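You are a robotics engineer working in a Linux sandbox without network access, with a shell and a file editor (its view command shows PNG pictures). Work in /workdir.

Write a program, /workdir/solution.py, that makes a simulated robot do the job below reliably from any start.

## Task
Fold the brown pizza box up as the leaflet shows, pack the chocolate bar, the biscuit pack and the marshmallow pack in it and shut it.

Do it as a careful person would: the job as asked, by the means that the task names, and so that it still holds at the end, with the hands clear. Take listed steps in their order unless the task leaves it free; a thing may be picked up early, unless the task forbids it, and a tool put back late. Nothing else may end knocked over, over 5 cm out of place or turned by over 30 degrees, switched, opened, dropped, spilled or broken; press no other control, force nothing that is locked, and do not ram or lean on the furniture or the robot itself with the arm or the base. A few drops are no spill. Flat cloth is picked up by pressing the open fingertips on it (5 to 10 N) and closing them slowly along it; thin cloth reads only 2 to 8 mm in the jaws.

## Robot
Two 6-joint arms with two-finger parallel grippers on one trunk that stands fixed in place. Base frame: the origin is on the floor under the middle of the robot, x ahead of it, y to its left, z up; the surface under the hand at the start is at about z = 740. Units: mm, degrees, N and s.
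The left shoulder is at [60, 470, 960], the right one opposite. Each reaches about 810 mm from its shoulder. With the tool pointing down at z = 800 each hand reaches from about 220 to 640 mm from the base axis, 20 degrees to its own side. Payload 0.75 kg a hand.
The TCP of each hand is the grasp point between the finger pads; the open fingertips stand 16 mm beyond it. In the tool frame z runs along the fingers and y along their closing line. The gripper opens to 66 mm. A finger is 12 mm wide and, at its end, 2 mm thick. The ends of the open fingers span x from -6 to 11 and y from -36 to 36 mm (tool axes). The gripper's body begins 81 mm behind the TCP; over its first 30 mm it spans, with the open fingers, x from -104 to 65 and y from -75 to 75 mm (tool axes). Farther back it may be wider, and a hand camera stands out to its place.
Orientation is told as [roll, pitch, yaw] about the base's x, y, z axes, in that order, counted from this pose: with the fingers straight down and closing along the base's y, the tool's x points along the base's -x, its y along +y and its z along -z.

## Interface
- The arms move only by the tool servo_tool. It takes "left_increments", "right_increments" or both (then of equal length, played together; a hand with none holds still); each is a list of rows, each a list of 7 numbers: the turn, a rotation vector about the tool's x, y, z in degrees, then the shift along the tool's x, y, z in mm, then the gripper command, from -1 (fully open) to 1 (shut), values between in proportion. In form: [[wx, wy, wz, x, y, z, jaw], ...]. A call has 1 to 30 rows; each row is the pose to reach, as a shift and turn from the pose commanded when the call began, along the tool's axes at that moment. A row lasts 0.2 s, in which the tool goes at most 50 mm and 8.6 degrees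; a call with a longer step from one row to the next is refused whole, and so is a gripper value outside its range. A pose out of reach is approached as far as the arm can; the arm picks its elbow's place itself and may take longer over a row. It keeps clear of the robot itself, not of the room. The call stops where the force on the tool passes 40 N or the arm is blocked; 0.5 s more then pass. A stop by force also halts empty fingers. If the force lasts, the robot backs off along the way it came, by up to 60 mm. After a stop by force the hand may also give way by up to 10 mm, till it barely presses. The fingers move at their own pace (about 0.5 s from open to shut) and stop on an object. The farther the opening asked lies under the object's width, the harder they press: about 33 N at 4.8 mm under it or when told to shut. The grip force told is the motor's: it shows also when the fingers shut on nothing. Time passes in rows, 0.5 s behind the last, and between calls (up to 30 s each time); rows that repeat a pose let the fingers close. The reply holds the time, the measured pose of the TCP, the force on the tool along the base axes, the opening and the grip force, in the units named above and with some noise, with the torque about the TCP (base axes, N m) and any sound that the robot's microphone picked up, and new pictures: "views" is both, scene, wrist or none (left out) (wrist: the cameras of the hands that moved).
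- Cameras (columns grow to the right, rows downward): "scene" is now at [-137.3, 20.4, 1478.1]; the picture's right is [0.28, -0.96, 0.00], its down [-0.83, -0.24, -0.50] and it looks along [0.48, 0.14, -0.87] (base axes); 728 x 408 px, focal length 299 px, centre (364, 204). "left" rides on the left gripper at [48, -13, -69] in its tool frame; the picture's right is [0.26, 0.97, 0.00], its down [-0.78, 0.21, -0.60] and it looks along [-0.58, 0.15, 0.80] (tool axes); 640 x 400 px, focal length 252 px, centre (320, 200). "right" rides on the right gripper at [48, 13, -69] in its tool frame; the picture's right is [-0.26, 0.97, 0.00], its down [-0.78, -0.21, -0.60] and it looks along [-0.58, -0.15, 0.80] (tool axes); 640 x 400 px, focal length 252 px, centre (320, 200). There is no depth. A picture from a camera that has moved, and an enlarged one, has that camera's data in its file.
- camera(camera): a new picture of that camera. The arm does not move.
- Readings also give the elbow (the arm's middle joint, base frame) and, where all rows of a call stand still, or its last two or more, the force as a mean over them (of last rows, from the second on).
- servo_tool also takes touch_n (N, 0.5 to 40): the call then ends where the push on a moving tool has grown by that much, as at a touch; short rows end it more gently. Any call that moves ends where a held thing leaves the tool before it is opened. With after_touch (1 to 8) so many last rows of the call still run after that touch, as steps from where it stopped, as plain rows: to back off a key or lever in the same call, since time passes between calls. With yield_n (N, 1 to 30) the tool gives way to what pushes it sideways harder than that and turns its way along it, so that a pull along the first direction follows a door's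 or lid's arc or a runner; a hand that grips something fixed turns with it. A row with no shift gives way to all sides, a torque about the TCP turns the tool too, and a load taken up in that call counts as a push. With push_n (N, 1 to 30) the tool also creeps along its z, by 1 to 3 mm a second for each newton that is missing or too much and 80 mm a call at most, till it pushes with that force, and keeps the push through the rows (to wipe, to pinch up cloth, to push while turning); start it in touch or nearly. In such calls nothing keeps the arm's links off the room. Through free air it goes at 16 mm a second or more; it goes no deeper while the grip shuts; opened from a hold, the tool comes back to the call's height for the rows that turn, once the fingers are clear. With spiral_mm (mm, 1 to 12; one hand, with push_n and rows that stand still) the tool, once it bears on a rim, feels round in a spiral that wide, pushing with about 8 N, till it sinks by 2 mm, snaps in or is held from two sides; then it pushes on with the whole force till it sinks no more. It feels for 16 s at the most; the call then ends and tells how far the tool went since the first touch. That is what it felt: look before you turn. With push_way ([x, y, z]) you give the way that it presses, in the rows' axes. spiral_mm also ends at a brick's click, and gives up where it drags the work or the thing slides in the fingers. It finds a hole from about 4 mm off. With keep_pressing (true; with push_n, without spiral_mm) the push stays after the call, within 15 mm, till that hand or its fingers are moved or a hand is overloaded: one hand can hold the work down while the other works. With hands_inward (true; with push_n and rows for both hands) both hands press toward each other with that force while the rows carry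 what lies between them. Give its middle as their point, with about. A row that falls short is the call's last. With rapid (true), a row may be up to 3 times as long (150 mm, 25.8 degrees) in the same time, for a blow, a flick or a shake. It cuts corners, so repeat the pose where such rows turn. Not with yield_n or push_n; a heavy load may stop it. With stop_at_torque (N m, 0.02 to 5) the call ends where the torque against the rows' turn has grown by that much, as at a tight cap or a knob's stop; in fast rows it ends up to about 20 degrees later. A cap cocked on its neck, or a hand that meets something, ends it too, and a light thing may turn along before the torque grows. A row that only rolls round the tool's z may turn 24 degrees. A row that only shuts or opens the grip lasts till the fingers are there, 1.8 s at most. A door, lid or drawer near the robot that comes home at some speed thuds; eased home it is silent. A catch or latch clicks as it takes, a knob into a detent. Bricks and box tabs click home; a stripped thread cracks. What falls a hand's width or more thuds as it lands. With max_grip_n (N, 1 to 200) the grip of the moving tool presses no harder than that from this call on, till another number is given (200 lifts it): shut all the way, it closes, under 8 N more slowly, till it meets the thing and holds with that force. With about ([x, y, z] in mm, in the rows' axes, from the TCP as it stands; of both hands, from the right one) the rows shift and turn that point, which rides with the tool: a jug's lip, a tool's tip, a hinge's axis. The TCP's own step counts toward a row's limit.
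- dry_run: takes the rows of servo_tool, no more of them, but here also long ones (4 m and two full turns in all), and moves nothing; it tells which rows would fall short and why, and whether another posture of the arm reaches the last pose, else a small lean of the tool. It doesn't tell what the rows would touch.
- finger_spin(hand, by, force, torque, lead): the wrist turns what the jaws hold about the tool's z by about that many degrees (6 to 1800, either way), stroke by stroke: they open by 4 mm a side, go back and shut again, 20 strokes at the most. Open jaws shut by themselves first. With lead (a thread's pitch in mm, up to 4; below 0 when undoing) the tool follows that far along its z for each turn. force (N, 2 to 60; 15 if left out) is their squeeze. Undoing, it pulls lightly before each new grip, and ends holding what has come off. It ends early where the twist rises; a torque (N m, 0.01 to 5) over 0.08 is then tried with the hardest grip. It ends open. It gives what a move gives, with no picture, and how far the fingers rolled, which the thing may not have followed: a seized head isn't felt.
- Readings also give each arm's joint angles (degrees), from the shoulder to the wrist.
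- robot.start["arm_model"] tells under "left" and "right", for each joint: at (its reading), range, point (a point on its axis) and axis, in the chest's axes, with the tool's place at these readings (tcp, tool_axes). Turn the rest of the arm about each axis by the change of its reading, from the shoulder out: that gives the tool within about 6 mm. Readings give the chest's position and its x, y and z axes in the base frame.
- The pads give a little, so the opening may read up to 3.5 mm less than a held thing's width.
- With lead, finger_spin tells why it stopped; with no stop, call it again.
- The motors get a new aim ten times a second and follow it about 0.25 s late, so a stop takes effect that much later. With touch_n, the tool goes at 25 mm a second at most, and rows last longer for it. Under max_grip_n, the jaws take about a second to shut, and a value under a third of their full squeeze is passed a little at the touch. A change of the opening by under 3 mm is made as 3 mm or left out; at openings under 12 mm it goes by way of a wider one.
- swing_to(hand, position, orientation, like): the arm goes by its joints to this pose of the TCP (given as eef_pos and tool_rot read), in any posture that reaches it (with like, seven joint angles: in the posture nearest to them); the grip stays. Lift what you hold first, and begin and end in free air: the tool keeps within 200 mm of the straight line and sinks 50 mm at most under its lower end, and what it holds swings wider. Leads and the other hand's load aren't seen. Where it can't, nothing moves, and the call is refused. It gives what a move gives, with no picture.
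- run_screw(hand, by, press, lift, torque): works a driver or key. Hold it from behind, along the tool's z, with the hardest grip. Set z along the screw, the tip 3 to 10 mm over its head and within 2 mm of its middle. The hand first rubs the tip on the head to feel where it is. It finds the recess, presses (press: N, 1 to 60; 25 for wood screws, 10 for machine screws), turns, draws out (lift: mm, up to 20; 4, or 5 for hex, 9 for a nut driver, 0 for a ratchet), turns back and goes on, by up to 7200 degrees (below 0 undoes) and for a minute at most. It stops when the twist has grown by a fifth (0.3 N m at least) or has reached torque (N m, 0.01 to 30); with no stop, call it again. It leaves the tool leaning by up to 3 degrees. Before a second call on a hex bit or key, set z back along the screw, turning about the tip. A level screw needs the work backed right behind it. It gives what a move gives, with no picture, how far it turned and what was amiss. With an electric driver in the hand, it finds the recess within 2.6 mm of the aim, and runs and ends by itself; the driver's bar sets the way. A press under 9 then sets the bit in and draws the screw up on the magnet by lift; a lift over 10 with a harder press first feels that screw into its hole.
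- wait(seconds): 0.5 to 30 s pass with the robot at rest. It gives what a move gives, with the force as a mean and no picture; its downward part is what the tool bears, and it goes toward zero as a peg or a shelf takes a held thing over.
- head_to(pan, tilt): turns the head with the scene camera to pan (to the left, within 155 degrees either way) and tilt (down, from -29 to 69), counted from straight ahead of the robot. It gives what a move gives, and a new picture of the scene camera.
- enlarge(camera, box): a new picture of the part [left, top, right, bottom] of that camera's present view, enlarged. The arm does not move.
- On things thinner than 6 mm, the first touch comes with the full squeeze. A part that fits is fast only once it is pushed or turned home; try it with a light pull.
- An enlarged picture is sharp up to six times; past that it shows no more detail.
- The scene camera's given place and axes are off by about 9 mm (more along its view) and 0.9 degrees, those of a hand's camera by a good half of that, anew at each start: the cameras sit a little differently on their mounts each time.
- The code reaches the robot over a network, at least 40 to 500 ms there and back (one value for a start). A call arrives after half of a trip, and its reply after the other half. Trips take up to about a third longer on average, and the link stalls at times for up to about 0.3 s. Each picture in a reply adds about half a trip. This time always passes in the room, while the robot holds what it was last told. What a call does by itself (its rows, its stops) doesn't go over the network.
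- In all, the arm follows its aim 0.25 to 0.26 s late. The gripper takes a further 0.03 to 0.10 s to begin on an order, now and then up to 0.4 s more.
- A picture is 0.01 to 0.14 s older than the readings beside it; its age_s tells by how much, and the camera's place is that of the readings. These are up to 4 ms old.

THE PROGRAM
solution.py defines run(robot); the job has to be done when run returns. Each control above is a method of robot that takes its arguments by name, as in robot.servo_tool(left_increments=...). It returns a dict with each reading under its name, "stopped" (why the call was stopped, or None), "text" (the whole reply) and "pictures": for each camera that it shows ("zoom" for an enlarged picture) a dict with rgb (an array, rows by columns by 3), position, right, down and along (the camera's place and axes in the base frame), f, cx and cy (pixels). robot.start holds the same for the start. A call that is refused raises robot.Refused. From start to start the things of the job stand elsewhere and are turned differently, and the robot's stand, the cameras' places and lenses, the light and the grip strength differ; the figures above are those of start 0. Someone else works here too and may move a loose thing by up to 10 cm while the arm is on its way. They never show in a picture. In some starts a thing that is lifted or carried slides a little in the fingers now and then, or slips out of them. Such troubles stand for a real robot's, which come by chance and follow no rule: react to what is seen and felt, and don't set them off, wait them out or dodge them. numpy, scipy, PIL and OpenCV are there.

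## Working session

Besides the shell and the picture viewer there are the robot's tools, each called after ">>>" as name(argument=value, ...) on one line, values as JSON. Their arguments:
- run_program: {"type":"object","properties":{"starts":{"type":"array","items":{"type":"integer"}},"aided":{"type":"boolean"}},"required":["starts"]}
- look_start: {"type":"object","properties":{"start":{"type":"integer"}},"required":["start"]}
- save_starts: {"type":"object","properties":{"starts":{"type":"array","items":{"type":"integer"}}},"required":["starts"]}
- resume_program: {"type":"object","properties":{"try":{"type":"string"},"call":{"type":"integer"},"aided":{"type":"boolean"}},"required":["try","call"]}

Start 0 reads:
time_s: 0.0
left_eef_pos: [392.7, 362.5, 1012.4]
left_tool_rot: [0.3, 0.7, -0.1]
left_contact_force: [-0.4, -0.1, -0.6]
left_wrist_torque: [0.02, 0.02, 0.0]
left_grip_width: 66.0
left_grasp_force: 0.1
left_joint angles: [17.9, -0.6, 0.0, 99.9, -0.1, 81.5, 17.8]
left_elbow: [114.1, 453.2, 1260.9]
right_eef_pos: [287.0, -29.5, 1057.5]
right_tool_rot: [-0.9, 0.5, 0.4]
right_contact_force: [0.9, 0.5, -0.1]
right_wrist_torque: [-0.02, 0.0, -0.02]
right_grip_width: 66.0
right_grasp_force: 0.1
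right_joint angles: [62.7, 31.7, 0.0, 44.2, 0.1, 105.1, 62.3]
right_elbow: [155.1, -285.1, 1183.9]
chest position: [0.1, -0.1, 960.0]
chest axes: [[1.0, 0.0, 0.0], [0.0, 1.0, 0.0], [0.0, 0.0, 1.0]]
head pan, tilt: [16.3, 60.3]
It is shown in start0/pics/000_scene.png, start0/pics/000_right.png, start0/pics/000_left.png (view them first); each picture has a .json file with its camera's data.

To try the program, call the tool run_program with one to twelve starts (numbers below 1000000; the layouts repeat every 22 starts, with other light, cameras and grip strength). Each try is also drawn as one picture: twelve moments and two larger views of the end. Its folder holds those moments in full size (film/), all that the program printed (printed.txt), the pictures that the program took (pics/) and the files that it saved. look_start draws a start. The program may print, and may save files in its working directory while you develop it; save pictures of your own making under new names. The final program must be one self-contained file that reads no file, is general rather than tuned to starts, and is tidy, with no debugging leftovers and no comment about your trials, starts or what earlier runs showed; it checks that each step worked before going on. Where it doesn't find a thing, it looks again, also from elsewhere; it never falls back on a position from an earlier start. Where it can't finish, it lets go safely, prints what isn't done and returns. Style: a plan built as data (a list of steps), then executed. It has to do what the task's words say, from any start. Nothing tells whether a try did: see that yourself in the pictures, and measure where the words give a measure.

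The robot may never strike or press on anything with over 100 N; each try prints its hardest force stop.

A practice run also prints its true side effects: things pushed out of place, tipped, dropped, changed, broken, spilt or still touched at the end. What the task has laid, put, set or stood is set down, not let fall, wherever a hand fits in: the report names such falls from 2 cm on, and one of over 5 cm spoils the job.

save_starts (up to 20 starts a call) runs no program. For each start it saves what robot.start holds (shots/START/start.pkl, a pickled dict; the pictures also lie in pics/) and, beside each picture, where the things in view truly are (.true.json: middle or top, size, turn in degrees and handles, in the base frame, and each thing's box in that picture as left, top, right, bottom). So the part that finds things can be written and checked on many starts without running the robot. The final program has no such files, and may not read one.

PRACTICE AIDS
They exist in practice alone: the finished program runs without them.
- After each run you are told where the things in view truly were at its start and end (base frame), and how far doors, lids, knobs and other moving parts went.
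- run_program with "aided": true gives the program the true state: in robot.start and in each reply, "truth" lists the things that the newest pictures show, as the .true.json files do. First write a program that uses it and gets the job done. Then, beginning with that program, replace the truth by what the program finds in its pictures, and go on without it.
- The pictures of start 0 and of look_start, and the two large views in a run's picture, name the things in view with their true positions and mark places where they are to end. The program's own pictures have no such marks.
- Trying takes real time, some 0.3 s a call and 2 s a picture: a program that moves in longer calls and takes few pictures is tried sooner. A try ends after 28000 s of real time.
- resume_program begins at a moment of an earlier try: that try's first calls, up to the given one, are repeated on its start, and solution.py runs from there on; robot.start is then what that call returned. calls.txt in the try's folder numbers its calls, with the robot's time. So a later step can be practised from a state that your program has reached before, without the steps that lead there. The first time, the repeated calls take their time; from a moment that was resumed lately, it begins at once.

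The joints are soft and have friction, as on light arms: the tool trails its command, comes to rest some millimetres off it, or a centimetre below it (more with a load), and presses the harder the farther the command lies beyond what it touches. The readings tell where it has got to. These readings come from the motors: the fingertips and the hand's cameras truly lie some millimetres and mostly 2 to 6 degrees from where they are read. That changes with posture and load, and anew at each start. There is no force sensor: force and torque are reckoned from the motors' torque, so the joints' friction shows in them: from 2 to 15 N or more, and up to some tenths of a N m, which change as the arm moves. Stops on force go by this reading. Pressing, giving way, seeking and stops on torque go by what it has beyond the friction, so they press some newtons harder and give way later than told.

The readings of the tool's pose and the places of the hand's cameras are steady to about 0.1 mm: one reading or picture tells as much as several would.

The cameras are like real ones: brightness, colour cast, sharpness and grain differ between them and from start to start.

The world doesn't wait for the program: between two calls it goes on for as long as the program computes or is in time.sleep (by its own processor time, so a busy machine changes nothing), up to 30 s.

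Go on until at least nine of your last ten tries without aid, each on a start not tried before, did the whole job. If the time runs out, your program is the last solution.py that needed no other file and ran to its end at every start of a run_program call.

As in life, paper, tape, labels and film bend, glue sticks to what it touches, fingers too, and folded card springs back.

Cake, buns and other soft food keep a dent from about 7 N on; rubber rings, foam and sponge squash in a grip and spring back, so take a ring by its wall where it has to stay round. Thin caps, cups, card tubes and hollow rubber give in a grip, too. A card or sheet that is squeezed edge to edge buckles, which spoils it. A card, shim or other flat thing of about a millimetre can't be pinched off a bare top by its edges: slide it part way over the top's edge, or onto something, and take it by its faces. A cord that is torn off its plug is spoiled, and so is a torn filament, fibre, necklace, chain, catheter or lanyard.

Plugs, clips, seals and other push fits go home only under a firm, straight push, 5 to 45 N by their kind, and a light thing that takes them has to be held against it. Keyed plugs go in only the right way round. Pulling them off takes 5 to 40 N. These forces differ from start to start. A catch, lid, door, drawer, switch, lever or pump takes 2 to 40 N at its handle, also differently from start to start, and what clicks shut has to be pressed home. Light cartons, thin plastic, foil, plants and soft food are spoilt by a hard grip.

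```bash
cd /workdir; ls -laR . | head -50; cat start0/pics/*.json; nproc; free -g; python3 -c "import cv2, scipy, numpy; print(cv2.__version__, scipy.__version__, numpy.__version__)"; pip list 2>/dev/null
```

```text
.:
total 16
drwxr-xr-x  4 agent agent 4096 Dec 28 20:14 .
drwxr-xr-x 22 root  root  4096 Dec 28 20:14 ..
drwxr-xr-x  2 agent agent 4096 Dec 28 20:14 pics
drwxr-xr-x  3 agent agent 4096 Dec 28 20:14 start0

./pics:
total 8
drwxr-xr-x 2 agent agent 4096 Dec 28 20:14 .
drwxr-xr-x 4 agent agent 4096 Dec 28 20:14 ..

./start0:
total 12
drwxr-xr-x 3 agent agent 4096 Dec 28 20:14 .
drwxr-xr-x 4 agent agent 4096 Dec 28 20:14 ..
drwxr-xr-x 2 agent agent 4096 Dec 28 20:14 pics

./start0/pics:
total 1156
drwxr-xr-x 2 agent agent   4096 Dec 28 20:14 .
drwxr-xr-x 3 agent agent   4096 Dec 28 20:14 ..
-rw-r--r-- 1 agent agent    195 Jan  1  1970 000_left.json
-rw-r--r-- 1 agent agent 300669 Jan  1  1970 000_left.png
-rw-r--r-- 1 agent agent    195 Jan  1  1970 000_right.json
-rw-r--r-- 1 agent agent 375523 Jan  1  1970 000_right.png
-rw-r--r-- 1 agent agent    195 Jan  1  1970 000_scene.json
-rw-r--r-- 1 agent agent 481644 Jan  1  1970 000_scene.png
{"position": [345.0, 350.1, 1082.6], "right": [-0.2539, 0.9672, 0.0069], "down": [0.783, 0.2013, 0.5886], "along": [0.5678, 0.1549, -0.8085], "f": 251.9, "cx": 320.0, "cy": 200.0, "age_s": 0.051}{"position": [239.7, -16.2, 1127.1], "right": [0.251, 0.9679, -0.0179], "down": [0.7816, -0.1918, 0.5936], "along": [0.571, -0.163, -0.8046], "f": 251.9, "cx": 320.0, "cy": 200.0, "age_s": 0.054}{"position": [-137.3, 20.4, 1478.1], "right": [0.2807, -0.9598, 0.0], "down": [-0.8336, -0.2438, -0.4957], "along": [0.4757, 0.1391, -0.8685], "f": 298.8, "cx": 364.0, "cy": 204.0, "age_s": 0.05}2
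               total        used        free      shared  buff/cache   available
Mem:               3           0           3           0           0           3
Swap:              0           0           0
4.12.0 1.16.1 2.3.5
```

View /workdir/start0/pics/000_scene.png

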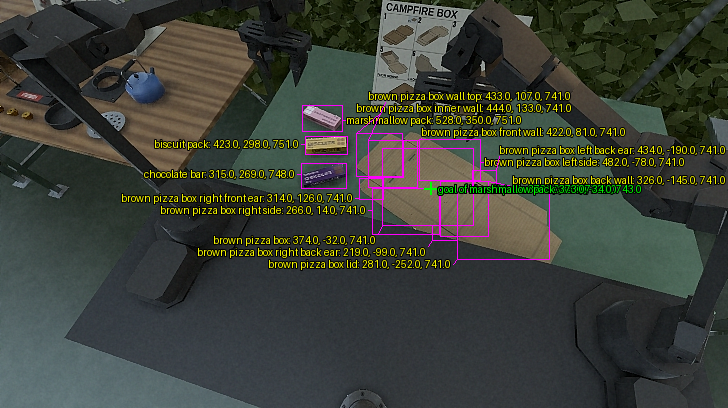

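View /workdir/start0/pics/000_right.png

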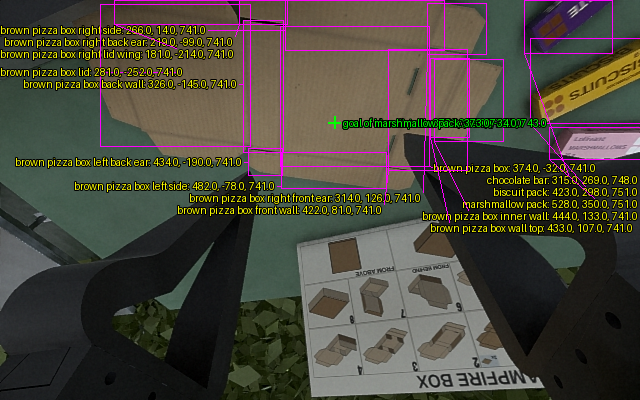

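View /workdir/start0/pics/000_left.png

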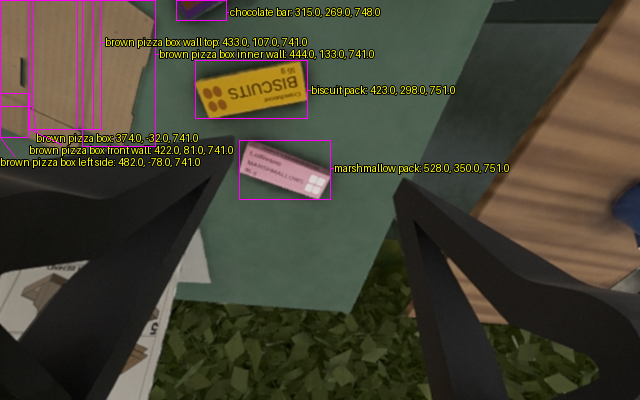

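>>> save_starts(starts=[0,1,2,3,4,5,6,7,8,9,10,11,12,13,14,15,16,17,18,19])

```text
shots/0: start.pkl, pics/000_scene.true.json, pics/000_right.true.json, pics/000_left.true.json
shots/1: start.pkl, pics/000_scene.true.json, pics/000_right.true.json, pics/000_left.true.json
shots/2: start.pkl, pics/000_scene.true.json, pics/000_right.true.json, pics/000_left.true.json
shots/3: start.pkl, pics/000_scene.true.json, pics/000_right.true.json, pics/000_left.true.json
shots/4: start.pkl, pics/000_scene.true.json, pics/000_right.true.json, pics/000_left.true.json
shots/5: start.pkl, pics/000_scene.true.json, pics/000_right.true.json, pics/000_left.true.json
shots/6: start.pkl, pics/000_scene.true.json, pics/000_right.true.json, pics/000_left.true.json
shots/7: start.pkl, pics/000_scene.true.json, pics/000_right.true.json, pics/000_left.true.json
shots/8: start.pkl, pics/000_scene.true.json, pics/000_right.true.json, pics/000_left.true.json
shots/9: start.pkl, pics/000_scene.true.json, pics/000_right.true.json, pics/000_left.true.json
shots/10: start.pkl, pics/000_scene.true.json, pics/000_right.true.json, pics/000_left.true.json
shots/11: start.pkl, pics/000_scene.true.json, pics/000_right.true.json, pics/000_left.true.json
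shots/12: start.pkl, pics/000_scene.true.json, pics/000_right.true.json, pics/000_left.true.json
shots/13: start.pkl, pics/000_scene.true.json, pics/000_right.true.json, pics/000_left.true.json
shots/14: start.pkl, pics/000_scene.true.json, pics/000_right.true.json, pics/000_left.true.json
shots/15: start.pkl, pics/000_scene.true.json, pics/000_right.true.json, pics/000_left.true.json
shots/16: start.pkl, pics/000_scene.true.json, pics/000_right.true.json, pics/000_left.true.json
shots/17: start.pkl, pics/000_scene.true.json, pics/000_right.true.json, pics/000_left.true.json
shots/18: start.pkl, pics/000_scene.true.json, pics/000_right.true.json, pics/000_left.true.json
shots/19: start.pkl, pics/000_scene.true.json, pics/000_right.true.json, pics/000_left.true.json
```

>>> save_starts(starts=[20,21])

```text
shots/20: start.pkl, pics/000_scene.true.json, pics/000_right.true.json, pics/000_left.true.json
shots/21: start.pkl, pics/000_scene.true.json, pics/000_right.true.json, pics/000_left.true.json
```

```bash
cd /workdir; python3 -c "
import json,pickle
t=json.load(open('shots/0/pics/000_scene.true.json'))
print(type(t))
for x in (t if isinstance(t,list) else t.items()): print(x)
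s=pickle.load(open('shots/0/start.pkl','rb'))
for k,v in s.items():
    if k!='pictures': print(k,':',v)
print({k:list(v.keys()) for k,v in s['pictures'].items()})
"
```

```text
<class 'dict'>
('time_s', 0.0)
('things', [{'name': 'brown pizza box', 'centre': [374.0, -32.0, 741.0], 'size': [183.0, 193.0, 3.0], 'yaw': 157.0, 'tilt': 0, 'foot_top_z': [740.0, 743.0], 'box': [382, 148, 473, 225]}, {'name': 'chocolate bar', 'centre': [315.0, 269.0, 748.0], 'size': [125.0, 40.0, 17.0], 'yaw': -56.0, 'tilt': 0, 'foot_top_z': [740.0, 757.0], 'box': [301, 163, 346, 188]}, {'name': 'brown pizza box inside', 'top': [373.0, -34.0, 743.0], 'size': [156.0, 156.0], 'yaw': 157.0}, {'name': 'biscuit pack', 'centre': [423.0, 298.0, 751.0], 'size': [125.0, 42.0, 22.0], 'yaw': -69.0, 'tilt': 0, 'foot_top_z': [740.0, 762.0], 'box': [305, 136, 347, 154]}, {'name': 'marshmallow pack', 'centre': [528.0, 350.0, 751.0], 'size': [125.0, 44.0, 22.0], 'yaw': 77.0, 'tilt': 0, 'foot_top_z': [740.0, 762.0], 'box': [302, 105, 342, 131]}, {'name': 'brown pizza box right side', 'centre': [266.0, 14.0, 741.0], 'moves': 'turns', 'axis': [0.39, 0.92, 0.0], 'pivot': [290.0, 4.0, 741.0], 'now': -0.0, 'shut_open': [90.0, 0.0], 'box': [372, 188, 439, 234]}, {'name': 'brown pizza box right back ear', 'centre': [219.0, -99.0, 741.0], 'handles': [[214.0, -121.0, 741.0]], 'moves': 'turns', 'axis': [-0.92, 0.39, 0.0], 'pivot': [229.0, -72.0, 741.0], 'now': 0.0, 'shut_open': [90.0, 0.0], 'box': [432, 225, 457, 240]}, {'name': 'brown pizza box back wall', 'centre': [326.0, -145.0, 741.0], 'moves': 'turns', 'axis': [-0.92, 0.39, 0.0], 'pivot': [336.0, -121.0, 741.0], 'now': -0.0, 'shut_open': [90.0, 0.0], 'box': [440, 181, 488, 236]}, {'name': 'brown pizza box right front ear', 'centre': [314.0, 126.0, 741.0], 'handles':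 [[327.0, 146.0, 741.0]], 'moves': 'turns', 'axis': [0.92, -0.39, 0.0], 'pivot': [302.0, 100.0, 741.0], 'now': -0.0, 'shut_open': [90.0, 0.0], 'box': [359, 178, 383, 199]}, {'name': 'brown pizza box front wall', 'centre': [422.0, 81.0, 741.0], 'moves': 'turns', 'axis': [0.92, -0.39, 0.0], 'pivot': [412.0, 57.0, 741.0], 'now': -0.0, 'shut_open': [90.0, 0.0], 'box': [368, 140, 417, 187]}, {'name': 'brown pizza box inner wall', 'centre': [444.0, 133.0, 741.0], 'handles': [[451.0, 149.0, 741.0]], 'moves': 'turns', 'axis': [0.92, -0.39, 0.0], 'pivot': [434.0, 110.0, 741.0], 'now': 0.0, 'shut_open': [90.0, 0.0], 'box': [356, 133, 402, 176]}, {'name': 'brown pizza box wall top', 'centre': [433.0, 107.0, 741.0], 'moves': 'turns', 'axis': [0.92, -0.39, 0.0], 'pivot': [431.0, 104.0, 741.0], 'now': 0.0, 'shut_open': [90.0, 0.0], 'box': [368, 140, 403, 177]}, {'name': 'brown pizza box left side', 'centre': [482.0, -78.0, 741.0], 'moves': 'turns', 'axis': [-0.39, -0.92, 0.0], 'pivot': [458.0, -68.0, 741.0], 'now': 0.0, 'shut_open': [90.0, 0.0], 'box': [419, 139, 480, 180]}, {'name': 'brown pizza box right lid wing', 'centre': [181.0, -214.0, 741.0], 'handles': [[163.0, -219.0, 741.0]], 'moves': 'turns', 'axis': [0.39, 0.92, 0.0], 'pivot': [201.0, -219.0, 741.0], 'now': 0.0, 'shut_open': [90.0, 0.0]}, {'name': 'brown pizza box left back ear', 'centre': [434.0, -190.0, 741.0], 'handles': [[416.0, -206.0, 741.0]], 'moves': 'turns', 'axis': [-0.92, 0.39, 0.0], 'pivot': [446.0, -164.0, 741.0], 'now': 0.0, 'shut_open': [90.0, 0.0], 'box': [472, 170, 496, 190]}, {'name': 'brown pizza box lid', 'centre': [281.0, -252.0, 741.0], 'moves': 'turns', 'axis': [-0.92, 0.39, 0.0], 'pivot': [317.0, -168.0, 741.0], 'now': -0.0, 'shut_open': [90.0, 0.0], 'box': [457, 191, 549, 259]}])
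stopped : None
text : time_s: 0.0
left_eef_pos: [392.7, 362.5, 1012.4]
left_tool_rot: [0.3, 0.7, -0.1]
left_contact_force: [-0.4, -0.1, -0.6]
left_wrist_torque: [0.02, 0.02, 0.0]
left_grip_width: 66.0
left_grasp_force: 0.1
left_joint angles: [17.9, -0.6, 0.0, 99.9, -0.1, 81.5, 17.8]
left_elbow: [114.1, 453.2, 1260.9]
right_eef_pos: [287.0, -29.5, 1057.5]
right_tool_rot: [-0.9, 0.5, 0.4]
right_contact_force: [0.9, 0.5, -0.1]
right_wrist_torque: [-0.02, 0.0, -0.02]
right_grip_width: 66.0
right_grasp_force: 0.1
right_joint angles: [62.7, 31.7, 0.0, 44.2, 0.1, 105.1, 62.3]
right_elbow: [155.1, -285.1, 1183.9]
chest position: [0.1, -0.1, 960.0]
chest axes: [[1.0, 0.0, 0.0], [0.0, 1.0, 0.0], [0.0, 0.0, 1.0]]
head pan, tilt: [16.3, 60.3]
time_s : 0.0
left_eef_pos : [392.7, 362.5, 1012.4]
left_tool_rot : [0.3, 0.7, -0.1]
left_contact_force : [-0.4, -0.1, -0.6]
left_wrist_torque : [0.02, 0.02, 0.0]
left_grip_width : 66.0
left_grasp_force : 0.1
left_joint angles : [17.9, -0.6, 0.0, 99.9, -0.1, 81.5, 17.8]
left_elbow : [114.1, 453.2, 1260.9]
right_eef_pos : [287.0, -29.5, 1057.5]
right_tool_rot : [-0.9, 0.5, 0.4]
right_contact_force : [0.9, 0.5, -0.1]
right_wrist_torque : [-0.02, 0.0, -0.02]
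right_grip_width : 66.0
right_grasp_force : 0.1
right_joint angles : [62.7, 31.7, 0.0, 44.2, 0.1, 105.1, 62.3]
right_elbow : [155.1, -285.1, 1183.9]
chest position : [0.1, -0.1, 960.0]
chest axes : [[1.0, 0.0, 0.0], [0.0, 1.0, 0.0], [0.0, 0.0, 1.0]]
head pan, tilt : [16.3, 60.3]
arm_model : {'left': {'at': [17.93, -0.63, 0.0, 99.92, -0.07, 81.53, 17.83], 'range': [[-175.0, 175.0], [-104.0, 70.0], [0.0, 0.0], [2.0, 178.0], [-175.0, 175.0], [-105.0, 126.0], [-175.0, 175.0]], 'point': [[60.0, 470.0, -48.0], [60.0, 470.0, 0.0], [60.0, 470.0, 0.0], [113.5, 452.7, 300.6], [301.3, 391.9, 268.3], [395.2, 361.6, 252.2], [393.8, 362.1, 147.5]], 'axis': [[0.0, 0.0, -1.0], [0.3078, 0.9514, 0.0], [0.0, 0.0, 0.0], [0.3078, 0.9514, 0.0], [-0.939, 0.3038, 0.1615], [0.308, 0.9514, 0.0011], [0.0133, -0.0055, 0.9999]], 'slides': [False, False, False, False, False, False, False], 'tcp': [392.6, 362.7, 52.5], 'tool_axes': [[-0.9999, 0.0011, 0.0125], [0.0012, 1.0, 0.0055], [-0.0125, 0.0055, -0.9999]]}, 'right': {'at': [62.71, 31.65, 0.0, 44.24, 0.07, 105.13, 62.32], 'range': [[-175.0, 175.0], [-104.0, 70.0], [0.0, 0.0], [2.0, 178.0], [-175.0, 175.0], [-105.0, 126.0], [-175.0, 175.0]], 'point': [[60.0, -470.0, -48.1], [60.0, -470.0, 0.0], [60.0, -470.0, 0.0], [155.4, -285.0, 224.1], [244.3, -112.7, 272.9], [288.8, -26.5, 297.3], [287.8, -28.1, 192.5]], 'axis': [[0.0, 0.0, 1.0], [-0.8887, 0.4584, 0.0], [0.0, 0.0, 0.0], [-0.8887, 0.4584, 0.0], [0.4446, 0.8619, 0.2438], [-0.8889, 0.4582, 0.0013], [-0.0093, -0.0152, -0.9998]], 'slides': [False, False, False, False, False, False, False], 'tcp': [287.0, -29.5, 97.5], 'tool_axes': [[-0.9999, -0.0063, 0.0086], [-0.0064, 0.9999, -0.0151], [-0.0085, -0.0152, -0.9998]]}}
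{'scene': ['position', 'right', 'down', 'along', 'f', 'cx', 'cy', 'age_s', 'rgb'], 'right': ['position', 'right', 'down', 'along', 'f', 'cx', 'cy', 'age_s', 'rgb'], 'left': ['position', 'right', 'down', 'along', 'f', 'cx', 'cy', 'age_s', 'rgb']}
```

```bash
cd /workdir; mkdir -p tmp; python3 -c "
from PIL import Image
W,H=728,408
for k in range(2):
    im=Image.new('RGB',(W*3,H*4))
    for i in range(12):
        n=k*12+i
        if n>21: break
        im.paste(Image.open(f'shots/{n}/pics/000_scene.png'),((i%3)*W,(i//3)*H))
    im.save(f'tmp/m{k}.png')
"
```

```text
(no output)
```

View /workdir/tmp/m0.png

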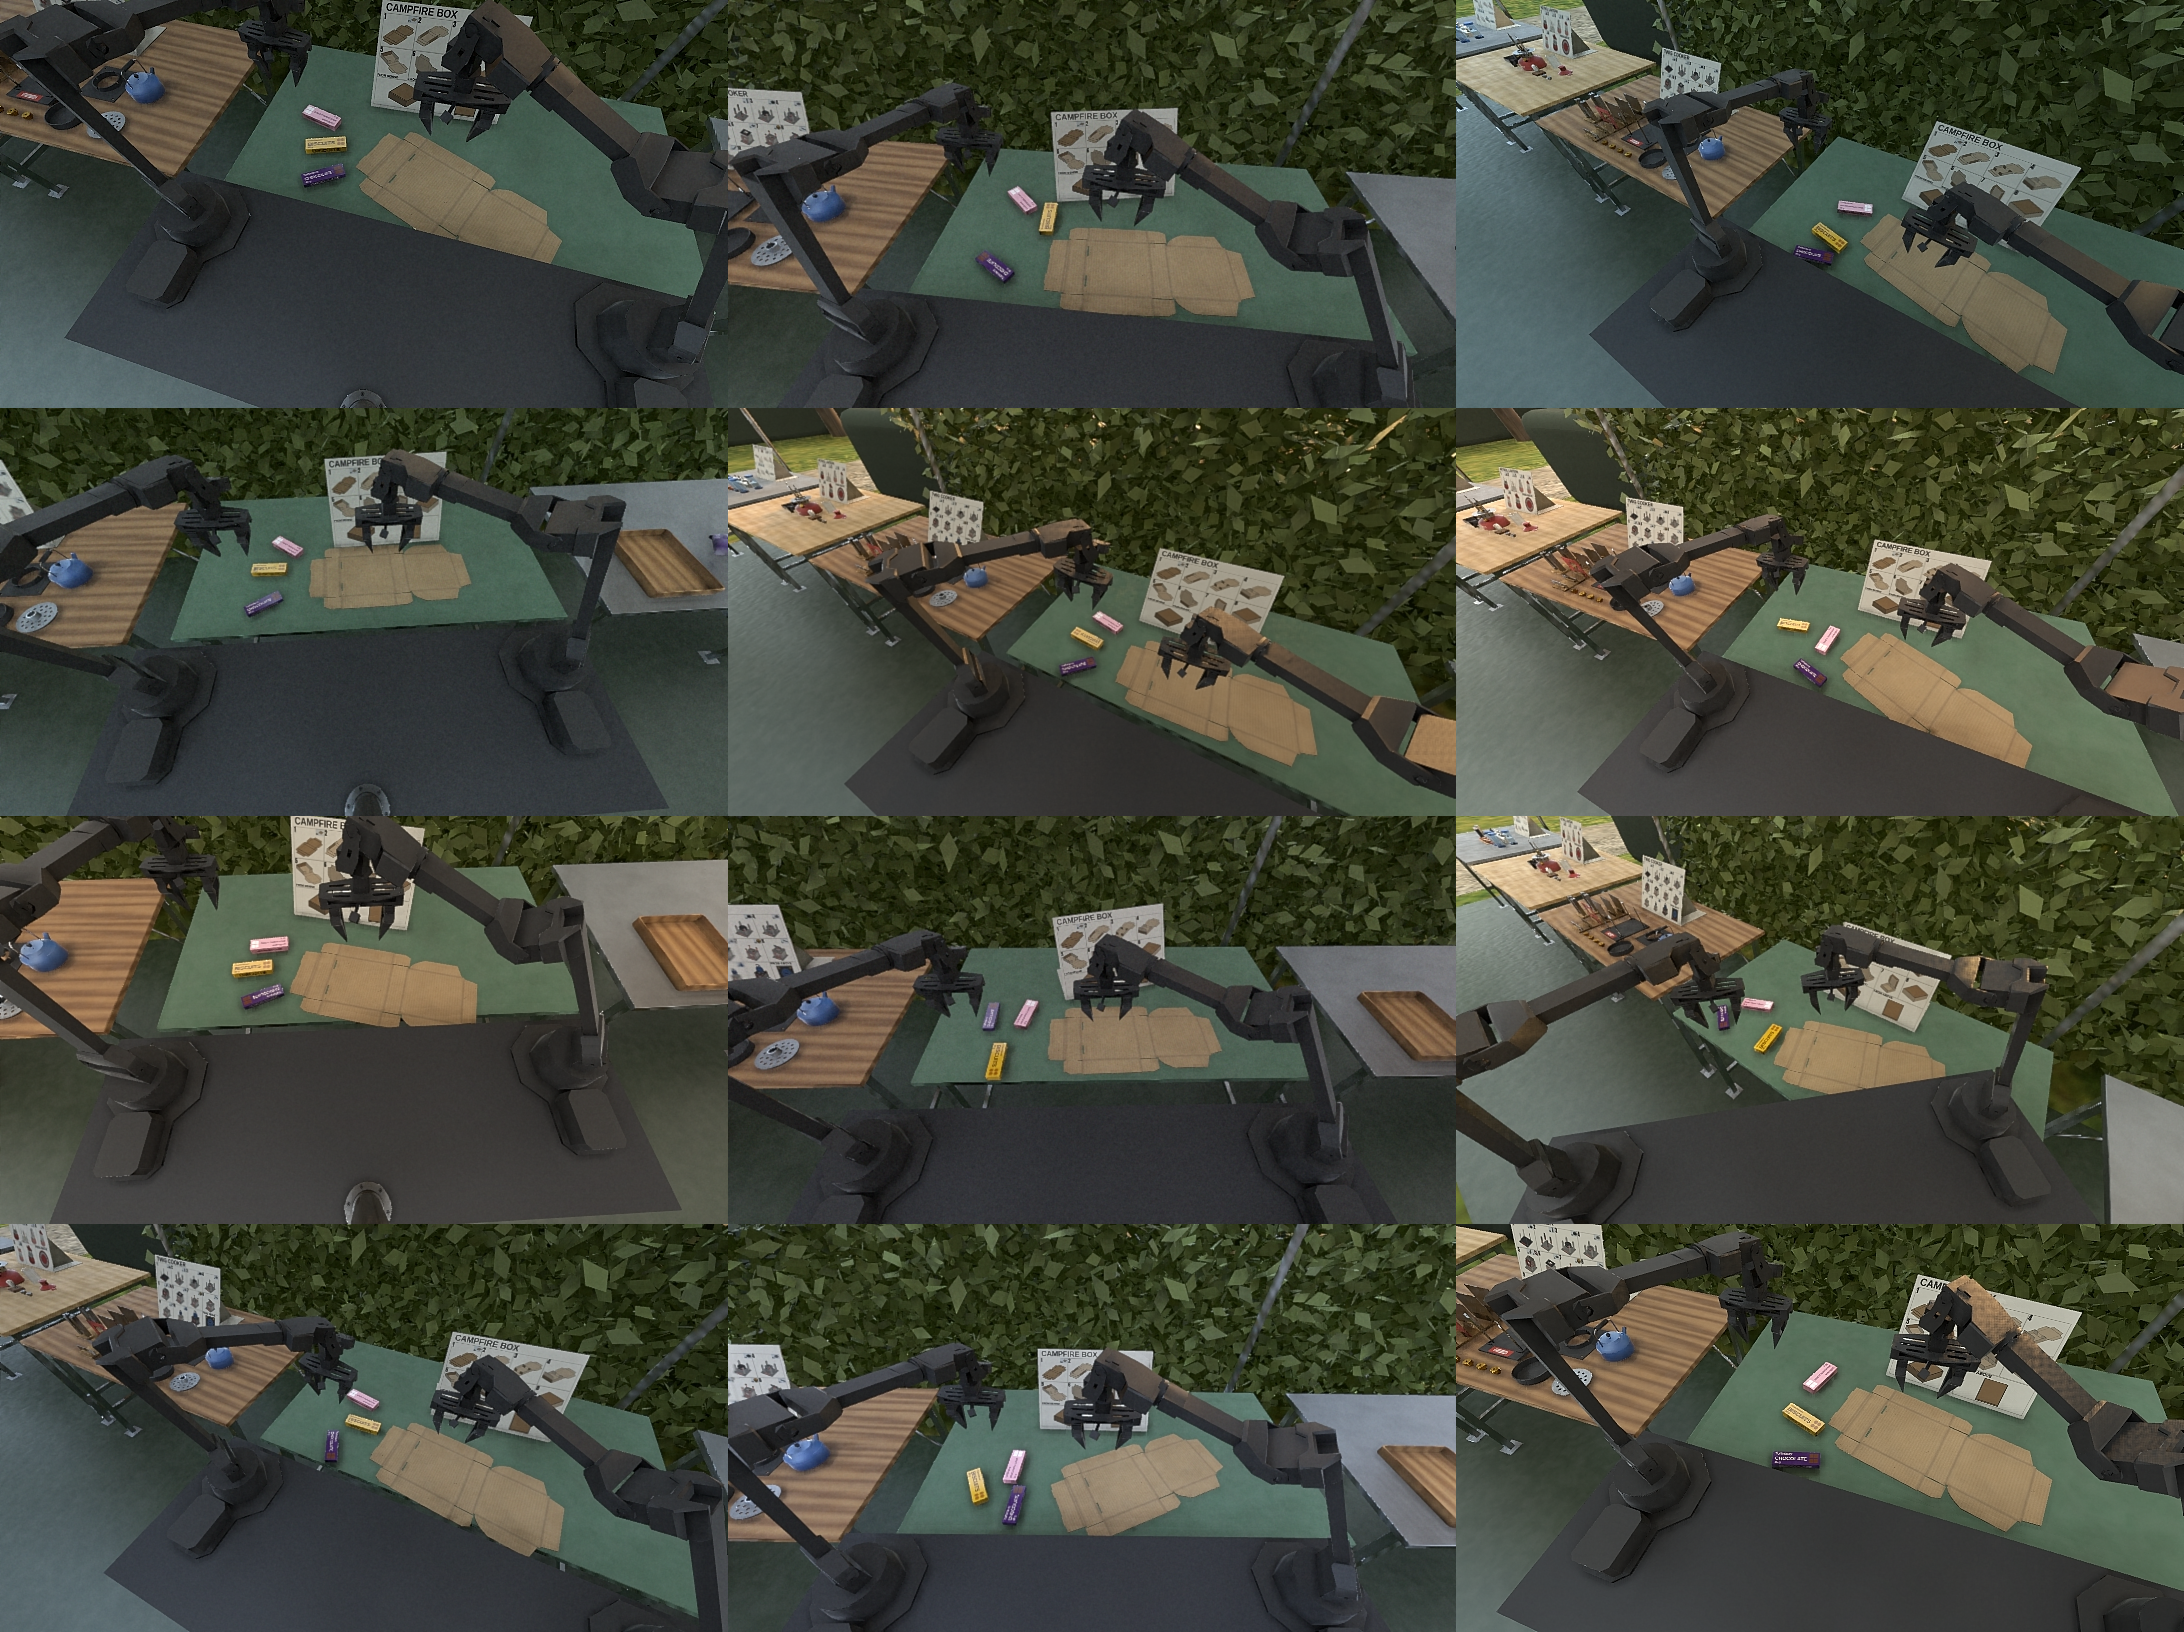

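```bash
cd /workdir; python3 -c "
import json,pickle
for n in range(22):
    d={}
    for c in ['scene','left','right']:
        for x in json.load(open(f'shots/{n}/pics/000_{c}.true.json'))['things']: d[x['name']]=x
    s=pickle.load(open(f'shots/{n}/start.pkl','rb'))
    b=d['brown pizza box']
    print(n,b['centre'],b['size'],b['yaw'],d['brown pizza box inside']['size'],'|',*[ (k[:4],[int(v) for v in d[k]['centre']],[int(v) for v in d[k]['size']],int(d[k]['yaw'])) for k in ['chocolate bar','biscuit pack','marshmallow pack'] if k in d], s['head pan, tilt'])
    if n==0: print(list(d))
"
cat > solution.py <<'E'
import numpy as np
def run(robot):
    r=robot.swing_to(hand='right',position=[330,-420,1050],orientation=[0,0,0])
    r=robot.swing_to(hand='left',position=[330,480,1050],orientation=[0,0,0])
    r=robot.head_to(pan=0,tilt=45)
    print(r['text'])
    p=r['pictures']['scene']
    def px(P):
        d=np.array(P)-p['position']; z=d@p['along']
        return p['cx']+p['f']*(d@p['right'])/z, p['cy']+p['f']*(d@p['down'])/z
    print(px([700,-100,850]))
    for b in [[330,100,480,240],[335,115,410,175],[395,120,470,180],[330,160,405,220],[395,165,470,225],[260,220,520,370]]:
        r=robot.enlarge(camera='scene',box=b)
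        print(r['text'], r['pictures']['zoom']['rgb'].shape)
E
```

```text
0 [374.0, -32.0, 741.0] [183.0, 193.0, 3.0] 157.0 [156.0, 156.0] | ('choc', [315, 269, 748], [125, 40, 17], -56) ('bisc', [423, 298, 751], [125, 42, 22], -69) ('mars', [528, 350, 751], [125, 44, 22], 77) [16.3, 60.3]
['brown pizza box', 'chocolate bar', 'brown pizza box inside', 'biscuit pack', 'marshmallow pack', 'brown pizza box right side', 'brown pizza box right back ear', 'brown pizza box back wall', 'brown pizza box right front ear', 'brown pizza box front wall', 'brown pizza box inner wall', 'brown pizza box wall top', 'brown pizza box left side', 'brown pizza box right lid wing', 'brown pizza box left back ear', 'brown pizza box lid']
1 [362.0, -20.0, 741.0] [183.0, 193.0, 3.0] -177.0 [156.0, 156.0] | ('choc', [323, 336, 748], [125, 40, 17], 59) ('bisc', [520, 216, 751], [125, 42, 22], 3) ('mars', [592, 326, 751], [125, 44, 22], 46) [7.0, 46.6]
2 [416.0, -28.0, 741.0] [183.0, 193.0, 3.0] 167.0 [156.0, 156.0] | ('choc', [250, 296, 748], [125, 40, 17], -74) ('bisc', [335, 285, 751], [125, 42, 22], -102) ('mars', [497, 266, 751], [125, 44, 22], -69) [31.3, 46.5]
3 [472.0, -42.0, 741.0] [183.0, 193.0, 3.0] -180.0 [156.0, 156.0] | ('choc', [362, 315, 748], [125, 40, 17], -61) ('bisc', [511, 312, 751], [125, 42, 22], -92) ('mars', [621, 256, 751], [125, 44, 22], 51) [-3.7, 59.6]
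4 [418.0, -15.0, 741.0] [183.0, 193.0, 3.0] -178.0 [156.0, 156.0] | ('choc', [315, 324, 748], [125, 40, 17], -45) ('bisc', [441, 355, 751], [125, 42, 22], 83) ('mars', [556, 320, 751], [125, 44, 22], 75) [27.3, 44.0]
5 [372.0, -40.0, 741.0] [183.0, 193.0, 3.0] 157.0 [156.0, 156.0] | ('choc', [275, 259, 748], [125, 40, 17], -108) ('bisc', [449, 408, 751], [125, 42, 22], -81) ('mars', [431, 251, 751], [125, 44, 22], 173) [21.9, 45.0]
6 [389.0, -4.0, 741.0] [183.0, 193.0, 3.0] 165.0 [156.0, 156.0] | ('choc', [344, 293, 748], [125, 40, 17], 112) ('bisc', [452, 337, 751], [125, 42, 22], -85) ('mars', [551, 293, 751], [125, 44, 22], 95) [-2.5, 62.5]
7 [466.0, -68.0, 741.0] [183.0, 193.0, 3.0] -179.0 [156.0, 156.0] | ('choc', [562, 355, 748], [125, 40, 17], 2) ('bisc', [369, 295, 751], [125, 42, 22], -180) ('mars', [568, 227, 751], [125, 44, 22], -14) [-1.3, 48.6]
8 [353.0, -161.0, 741.0] [183.0, 193.0, 3.0] 155.0 [156.0, 156.0] | ('choc', [606, 248, 748], [125, 40, 17], -171) ('bisc', [466, 71, 751], [125, 42, 22], -35) ('mars', [650, 111, 751], [125, 44, 22], -110) [-9.1, 49.0]
9 [386.0, -4.0, 741.0] [183.0, 193.0, 3.0] 172.0 [156.0, 156.0] | ('choc', [321, 344, 748], [125, 40, 17], -156) ('bisc', [450, 285, 751], [125, 42, 22], -88) ('mars', [565, 338, 751], [125, 44, 22], 79) [24.4, 50.4]
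10 [385.0, -90.0, 741.0] [183.0, 193.0, 3.0] -157.0 [156.0, 156.0] | ('choc', [308, 230, 748], [125, 40, 17], -3) ('bisc', [371, 362, 751], [125, 42, 22], -153) ('mars', [451, 258, 751], [125, 44, 22], -4) [0.2, 44.6]
11 [438.0, -28.0, 741.0] [183.0, 193.0, 3.0] 166.0 [156.0, 156.0] | ('choc', [262, 233, 748], [125, 40, 17], -74) ('bisc', [394, 261, 751], [125, 42, 22], -110) ('mars', [570, 267, 751], [125, 44, 22], 161) [17.9, 52.9]
12 [370.0, -39.0, 741.0] [183.0, 193.0, 3.0] -173.0 [156.0, 156.0] | ('choc', [311, 282, 748], [125, 40, 17], -68) ('bisc', [531, 270, 751], [125, 42, 22], 97) ('mars', [622, 261, 751], [125, 44, 22], -104) [24.5, 54.3]
13 [470.0, -28.0, 741.0] [183.0, 193.0, 3.0] -162.0 [156.0, 156.0] | ('choc', [381, 236, 748], [125, 40, 17], -177) ('bisc', [485, 260, 751], [125, 42, 22], -92) ('mars', [606, 256, 751], [125, 44, 22], -36) [-6.2, 45.4]
14 [388.0, -53.0, 741.0] [183.0, 193.0, 3.0] -176.0 [156.0, 156.0] | ('choc', [351, 333, 748], [125, 40, 17], -100) ('bisc', [461, 275, 751], [125, 42, 22], -115) ('mars', [577, 292, 751], [125, 44, 22], 71) [-1.1, 56.9]
15 [450.0, -85.0, 741.0] [183.0, 193.0, 3.0] -165.0 [156.0, 156.0] | ('choc', [369, 263, 748], [125, 40, 17], 92) ('bisc', [543, 279, 751], [125, 42, 22], -107) ('mars', [685, 267, 751], [125, 44, 22], 78) [1.7, 49.9]
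16 [392.0, -30.0, 741.0] [183.0, 193.0, 3.0] -174.0 [156.0, 156.0] | ('choc', [338, 309, 748], [125, 40, 17], -86) ('bisc', [448, 266, 751], [125, 42, 22], -82) ('mars', [586, 280, 751], [125, 44, 22], 36) [23.0, 55.4]
17 [379.0, -68.0, 741.0] [183.0, 193.0, 3.0] -169.0 [156.0, 156.0] | ('choc', [324, 289, 748], [125, 40, 17], -55) ('bisc', [474, 273, 751], [125, 42, 22], -113) ('mars', [650, 206, 751], [125, 44, 22], 102) [0.6, 52.8]
18 [403.0, -93.0, 741.0] [183.0, 193.0, 3.0] 165.0 [156.0, 156.0] | ('choc', [339, 286, 748], [125, 40, 17], -125) ('bisc', [578, 252, 751], [125, 42, 22], 89) ('mars', [480, 368, 751], [125, 44, 22], 14) [26.1, 62.6]
19 [412.0, -27.0, 741.0] [183.0, 193.0, 3.0] 146.0 [156.0, 156.0] | ('choc', [323, 265, 748], [125, 40, 17], 82) ('bisc', [432, 344, 751], [125, 42, 22], -48) ('mars', [599, 239, 751], [125, 44, 22], 146) [22.5, 60.7]
20 [461.0, 6.0, 741.0] [183.0, 193.0, 3.0] 160.0 [156.0, 156.0] | ('choc', [343, 273, 748], [125, 40, 17], -79) ('bisc', [470, 279, 751], [125, 42, 22], -135) ('mars', [623, 298, 751], [125, 44, 22], -165) [2.4, 48.7]
21 [443.0, -88.0, 741.0] [183.0, 193.0, 3.0] -159.0 [156.0, 156.0] | ('choc', [395, 243, 748], [125, 40, 17], 85) ('bisc', [465, 300, 751], [125, 42, 22], -87) ('mars', [670, 276, 751], [125, 44, 22], 84) [-3.5, 59.0]
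```

>>> run_program(starts=[0], aided=true)

```text
start 0: the program ran to its end; ended at 6 s after 9 calls; force stops 0; side effects: none; picture: runs/003_start0/film.png
truly, at the start (base frame, mm): brown pizza box middle [374.0, -32.0, 741.0], turned 157.0 degrees; chocolate bar middle [315.0, 269.0, 748.0], turned -56.0 degrees; brown pizza box inside top [373.0, -34.0, 743.0], turned 157.0 degrees; biscuit pack middle [423.0, 298.0, 751.0], turned -69.0 degrees; marshmallow pack middle [528.0, 350.0, 751.0], turned 77.0 degrees; brown pizza box right side middle [266.0, 14.0, 741.0], turned to -0.0 degrees (shut 90.0, open 0.0); brown pizza box right back ear middle [219.0, -99.0, 741.0], turned to 0.0 degrees (shut 90.0, open 0.0); brown pizza box back wall middle [326.0, -145.0, 741.0], turned to -0.0 degrees (shut 90.0, open 0.0); brown pizza box right front ear middle [314.0, 126.0, 741.0], turned to -0.0 degrees (shut 90.0, open 0.0); brown pizza box front wall middle [422.0, 81.0, 741.0], turned to -0.0 degrees (shut 90.0, open 0.0); brown pizza box inner wall middle [444.0, 133.0, 741.0], turned to 0.0 degrees (shut 90.0, open 0.0); brown pizza box wall top middle [433.0, 107.0, 741.0], turned to 0.0 degrees (shut 90.0, open 0.0); brown pizza box left side middle [482.0, -78.0, 741.0], turned to 0.0 degrees (shut 90.0, open 0.0); brown pizza box right lid wing middle [181.0, -214.0, 741.0], turned to 0.0 degrees (shut 90.0, open 0.0); brown pizza box left back ear middle [434.0, -190.0, 741.0], turned to 0.0 degrees (shut 90.0, open 0.0); brown pizza box lid middle [281.0, -252.0, 741.0], turned to -0.0 degrees (shut 90.0, open 0.0)
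truly, at the end (base frame, mm): brown pizza box middle [374.0, -32.0, 741.0], turned 157.0 degrees; chocolate bar middle [315.0, 269.0, 748.0], turned -56.0 degrees; brown pizza box inside top [373.0, -34.0, 743.0], turned 157.0 degrees; biscuit pack middle [423.0, 298.0, 751.0], turned -69.0 degrees; marshmallow pack middle [528.0, 350.0, 751.0], turned 77.0 degrees; brown pizza box lid flap middle [237.0, -356.0, 741.0], turned to 0.0 degrees (shut 90.0, open 0.0); brown pizza box left lid wing middle [378.0, -297.0, 741.0], turned to 0.0 degrees (shut 90.0, open 0.0); brown pizza box lid middle [281.0, -252.0, 741.0], turned to -0.0 degrees (shut 90.0, open 0.0); brown pizza box left back ear middle [434.0, -190.0, 741.0], turned to 0.0 degrees (shut 90.0, open 0.0); brown pizza box right lid wing middle [181.0, -214.0, 741.0], turned to 0.0 degrees (shut 90.0, open 0.0); brown pizza box back wall middle [326.0, -145.0, 741.0], turned to -0.0 degrees (shut 90.0, open 0.0)
truly, parts that move: brown pizza box right side turns from 90 (shut) to 0 (open) degrees: -0 at the start, -0 to -0 on the way, -0 at the end; brown pizza box right back ear turns from 90 (shut) to 0 (open) degrees: 0 at the start, 0 to 0 on the way, 0 at the end; brown pizza box back wall turns from 90 (shut) to 0 (open) degrees: -0 at the start, -0 to -0 on the way, -0 at the end; brown pizza box right front ear turns from 90 (shut) to 0 (open) degrees: -0 at the start, -0 to -0 on the way, -0 at the end; brown pizza box front wall turns from 90 (shut) to 0 (open) degrees: -0 at the start, -0 to -0 on the way, -0 at the end; brown pizza box inner wall turns from 90 (shut) to 0 (open) degrees: 0 at the start, 0 to 0 on the way, 0 at the end; brown pizza box wall top turns from 90 (shut) to 0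 (open) degrees: 0 at the start, 0 to 0 on the way, 0 at the end; brown pizza box left side turns from 90 (shut) to 0 (open) degrees: 0 at the start, 0 to 0 on the way, 0 at the end
time_s: 4.5
left_eef_pos: [331.9, 479.9, 1044.5]
left_tool_rot: [0.0, 0.8, 0.1]
left_contact_force: [4.4, 0.7, 0.6]
left_wrist_torque: [0.07, -0.13, 0.02]
left_grip_width: 66.0
left_grasp_force: 0.0
left_joint angles: [-2.1, -15.8, 0.0, 109.7, -0.1, 86.9, -2.0]
left_elbow: [36.1, 468.9, 1264.9]
right_eef_pos: [330.8, -419.3, 1045.1]
right_tool_rot: [-0.3, 1.1, -0.1]
right_contact_force: [3.5, 1.6, 1.4]
right_wrist_torque: [-0.03, 0.07, -0.03]
right_grip_width: 66.0
right_grasp_force: 0.0
right_joint angles: [10.7, -15.0, 0.0, 108.9, -0.1, 87.2, 10.7]
right_elbow: [40.0, -474.0, 1265.1]
chest position: [0.1, -0.1, 960.0]
chest axes: [[1.0, 0.0, 0.0], [0.0, 1.0, 0.0], [0.0, 0.0, 1.0]]
head pan, tilt: [0.0, 45.0]
(np.float64(392.86244987806214), np.float64(169.85062470457723))
2.91 times; it has an f, cx and cy of its own (408, 728, 3)
6.80 times; it has an f, cx and cy of its own (408, 728, 3)
6.80 times; it has an f, cx and cy of its own (408, 728, 3)
6.80 times; it has an f, cx and cy of its own (408, 728, 3)
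6.80 times; it has an f, cx and cy of its own (408, 728, 3)
2.72 times; it has an f, cx and cy of its own (408, 728, 3)
```

```bash
cd /workdir; ls -R runs/003_start0 | head -50; cat runs/003_start0/calls.txt; python3 -c "
from PIL import Image
import glob
f=sorted(glob.glob('runs/003_start0/pics/*zoom*.png'))
im=Image.new('RGB',(728*2,408*3))
for i,x in enumerate(f): im.paste(Image.open(x),((i%2)*728,(i//2)*408))
im.save('tmp/a.png')
"
```

```text
runs/003_start0:
calls.txt
film
film.png
pics
printed.txt
solution.py

runs/003_start0/film:
00_0s.png
01_0s.png
02_0s.png
03_5s.png
04_5s.png
05_5s.png
06_5s.png
07_5s.png
08_5s.png
09_6s.png
10_6s.png
11_6s.png

runs/003_start0/pics:
000_left.json
000_left.png
000_right.json
000_right.png
000_scene.json
000_scene.png
003_scene.json
003_scene.png
004_zoom.json
004_zoom.png
005_zoom.json
005_zoom.png
006_zoom.json
006_zoom.png
007_zoom.json
007_zoom.png
008_zoom.json
008_zoom.png
009_zoom.json
009_zoom.png
1 2.0 s swing_to
2 3.2 s swing_to
3 4.5 s head_to
4 4.7 s enlarge
5 4.9 s enlarge
6 5.0 s enlarge
7 5.2 s enlarge
8 5.3 s enlarge
9 5.5 s enlarge
```

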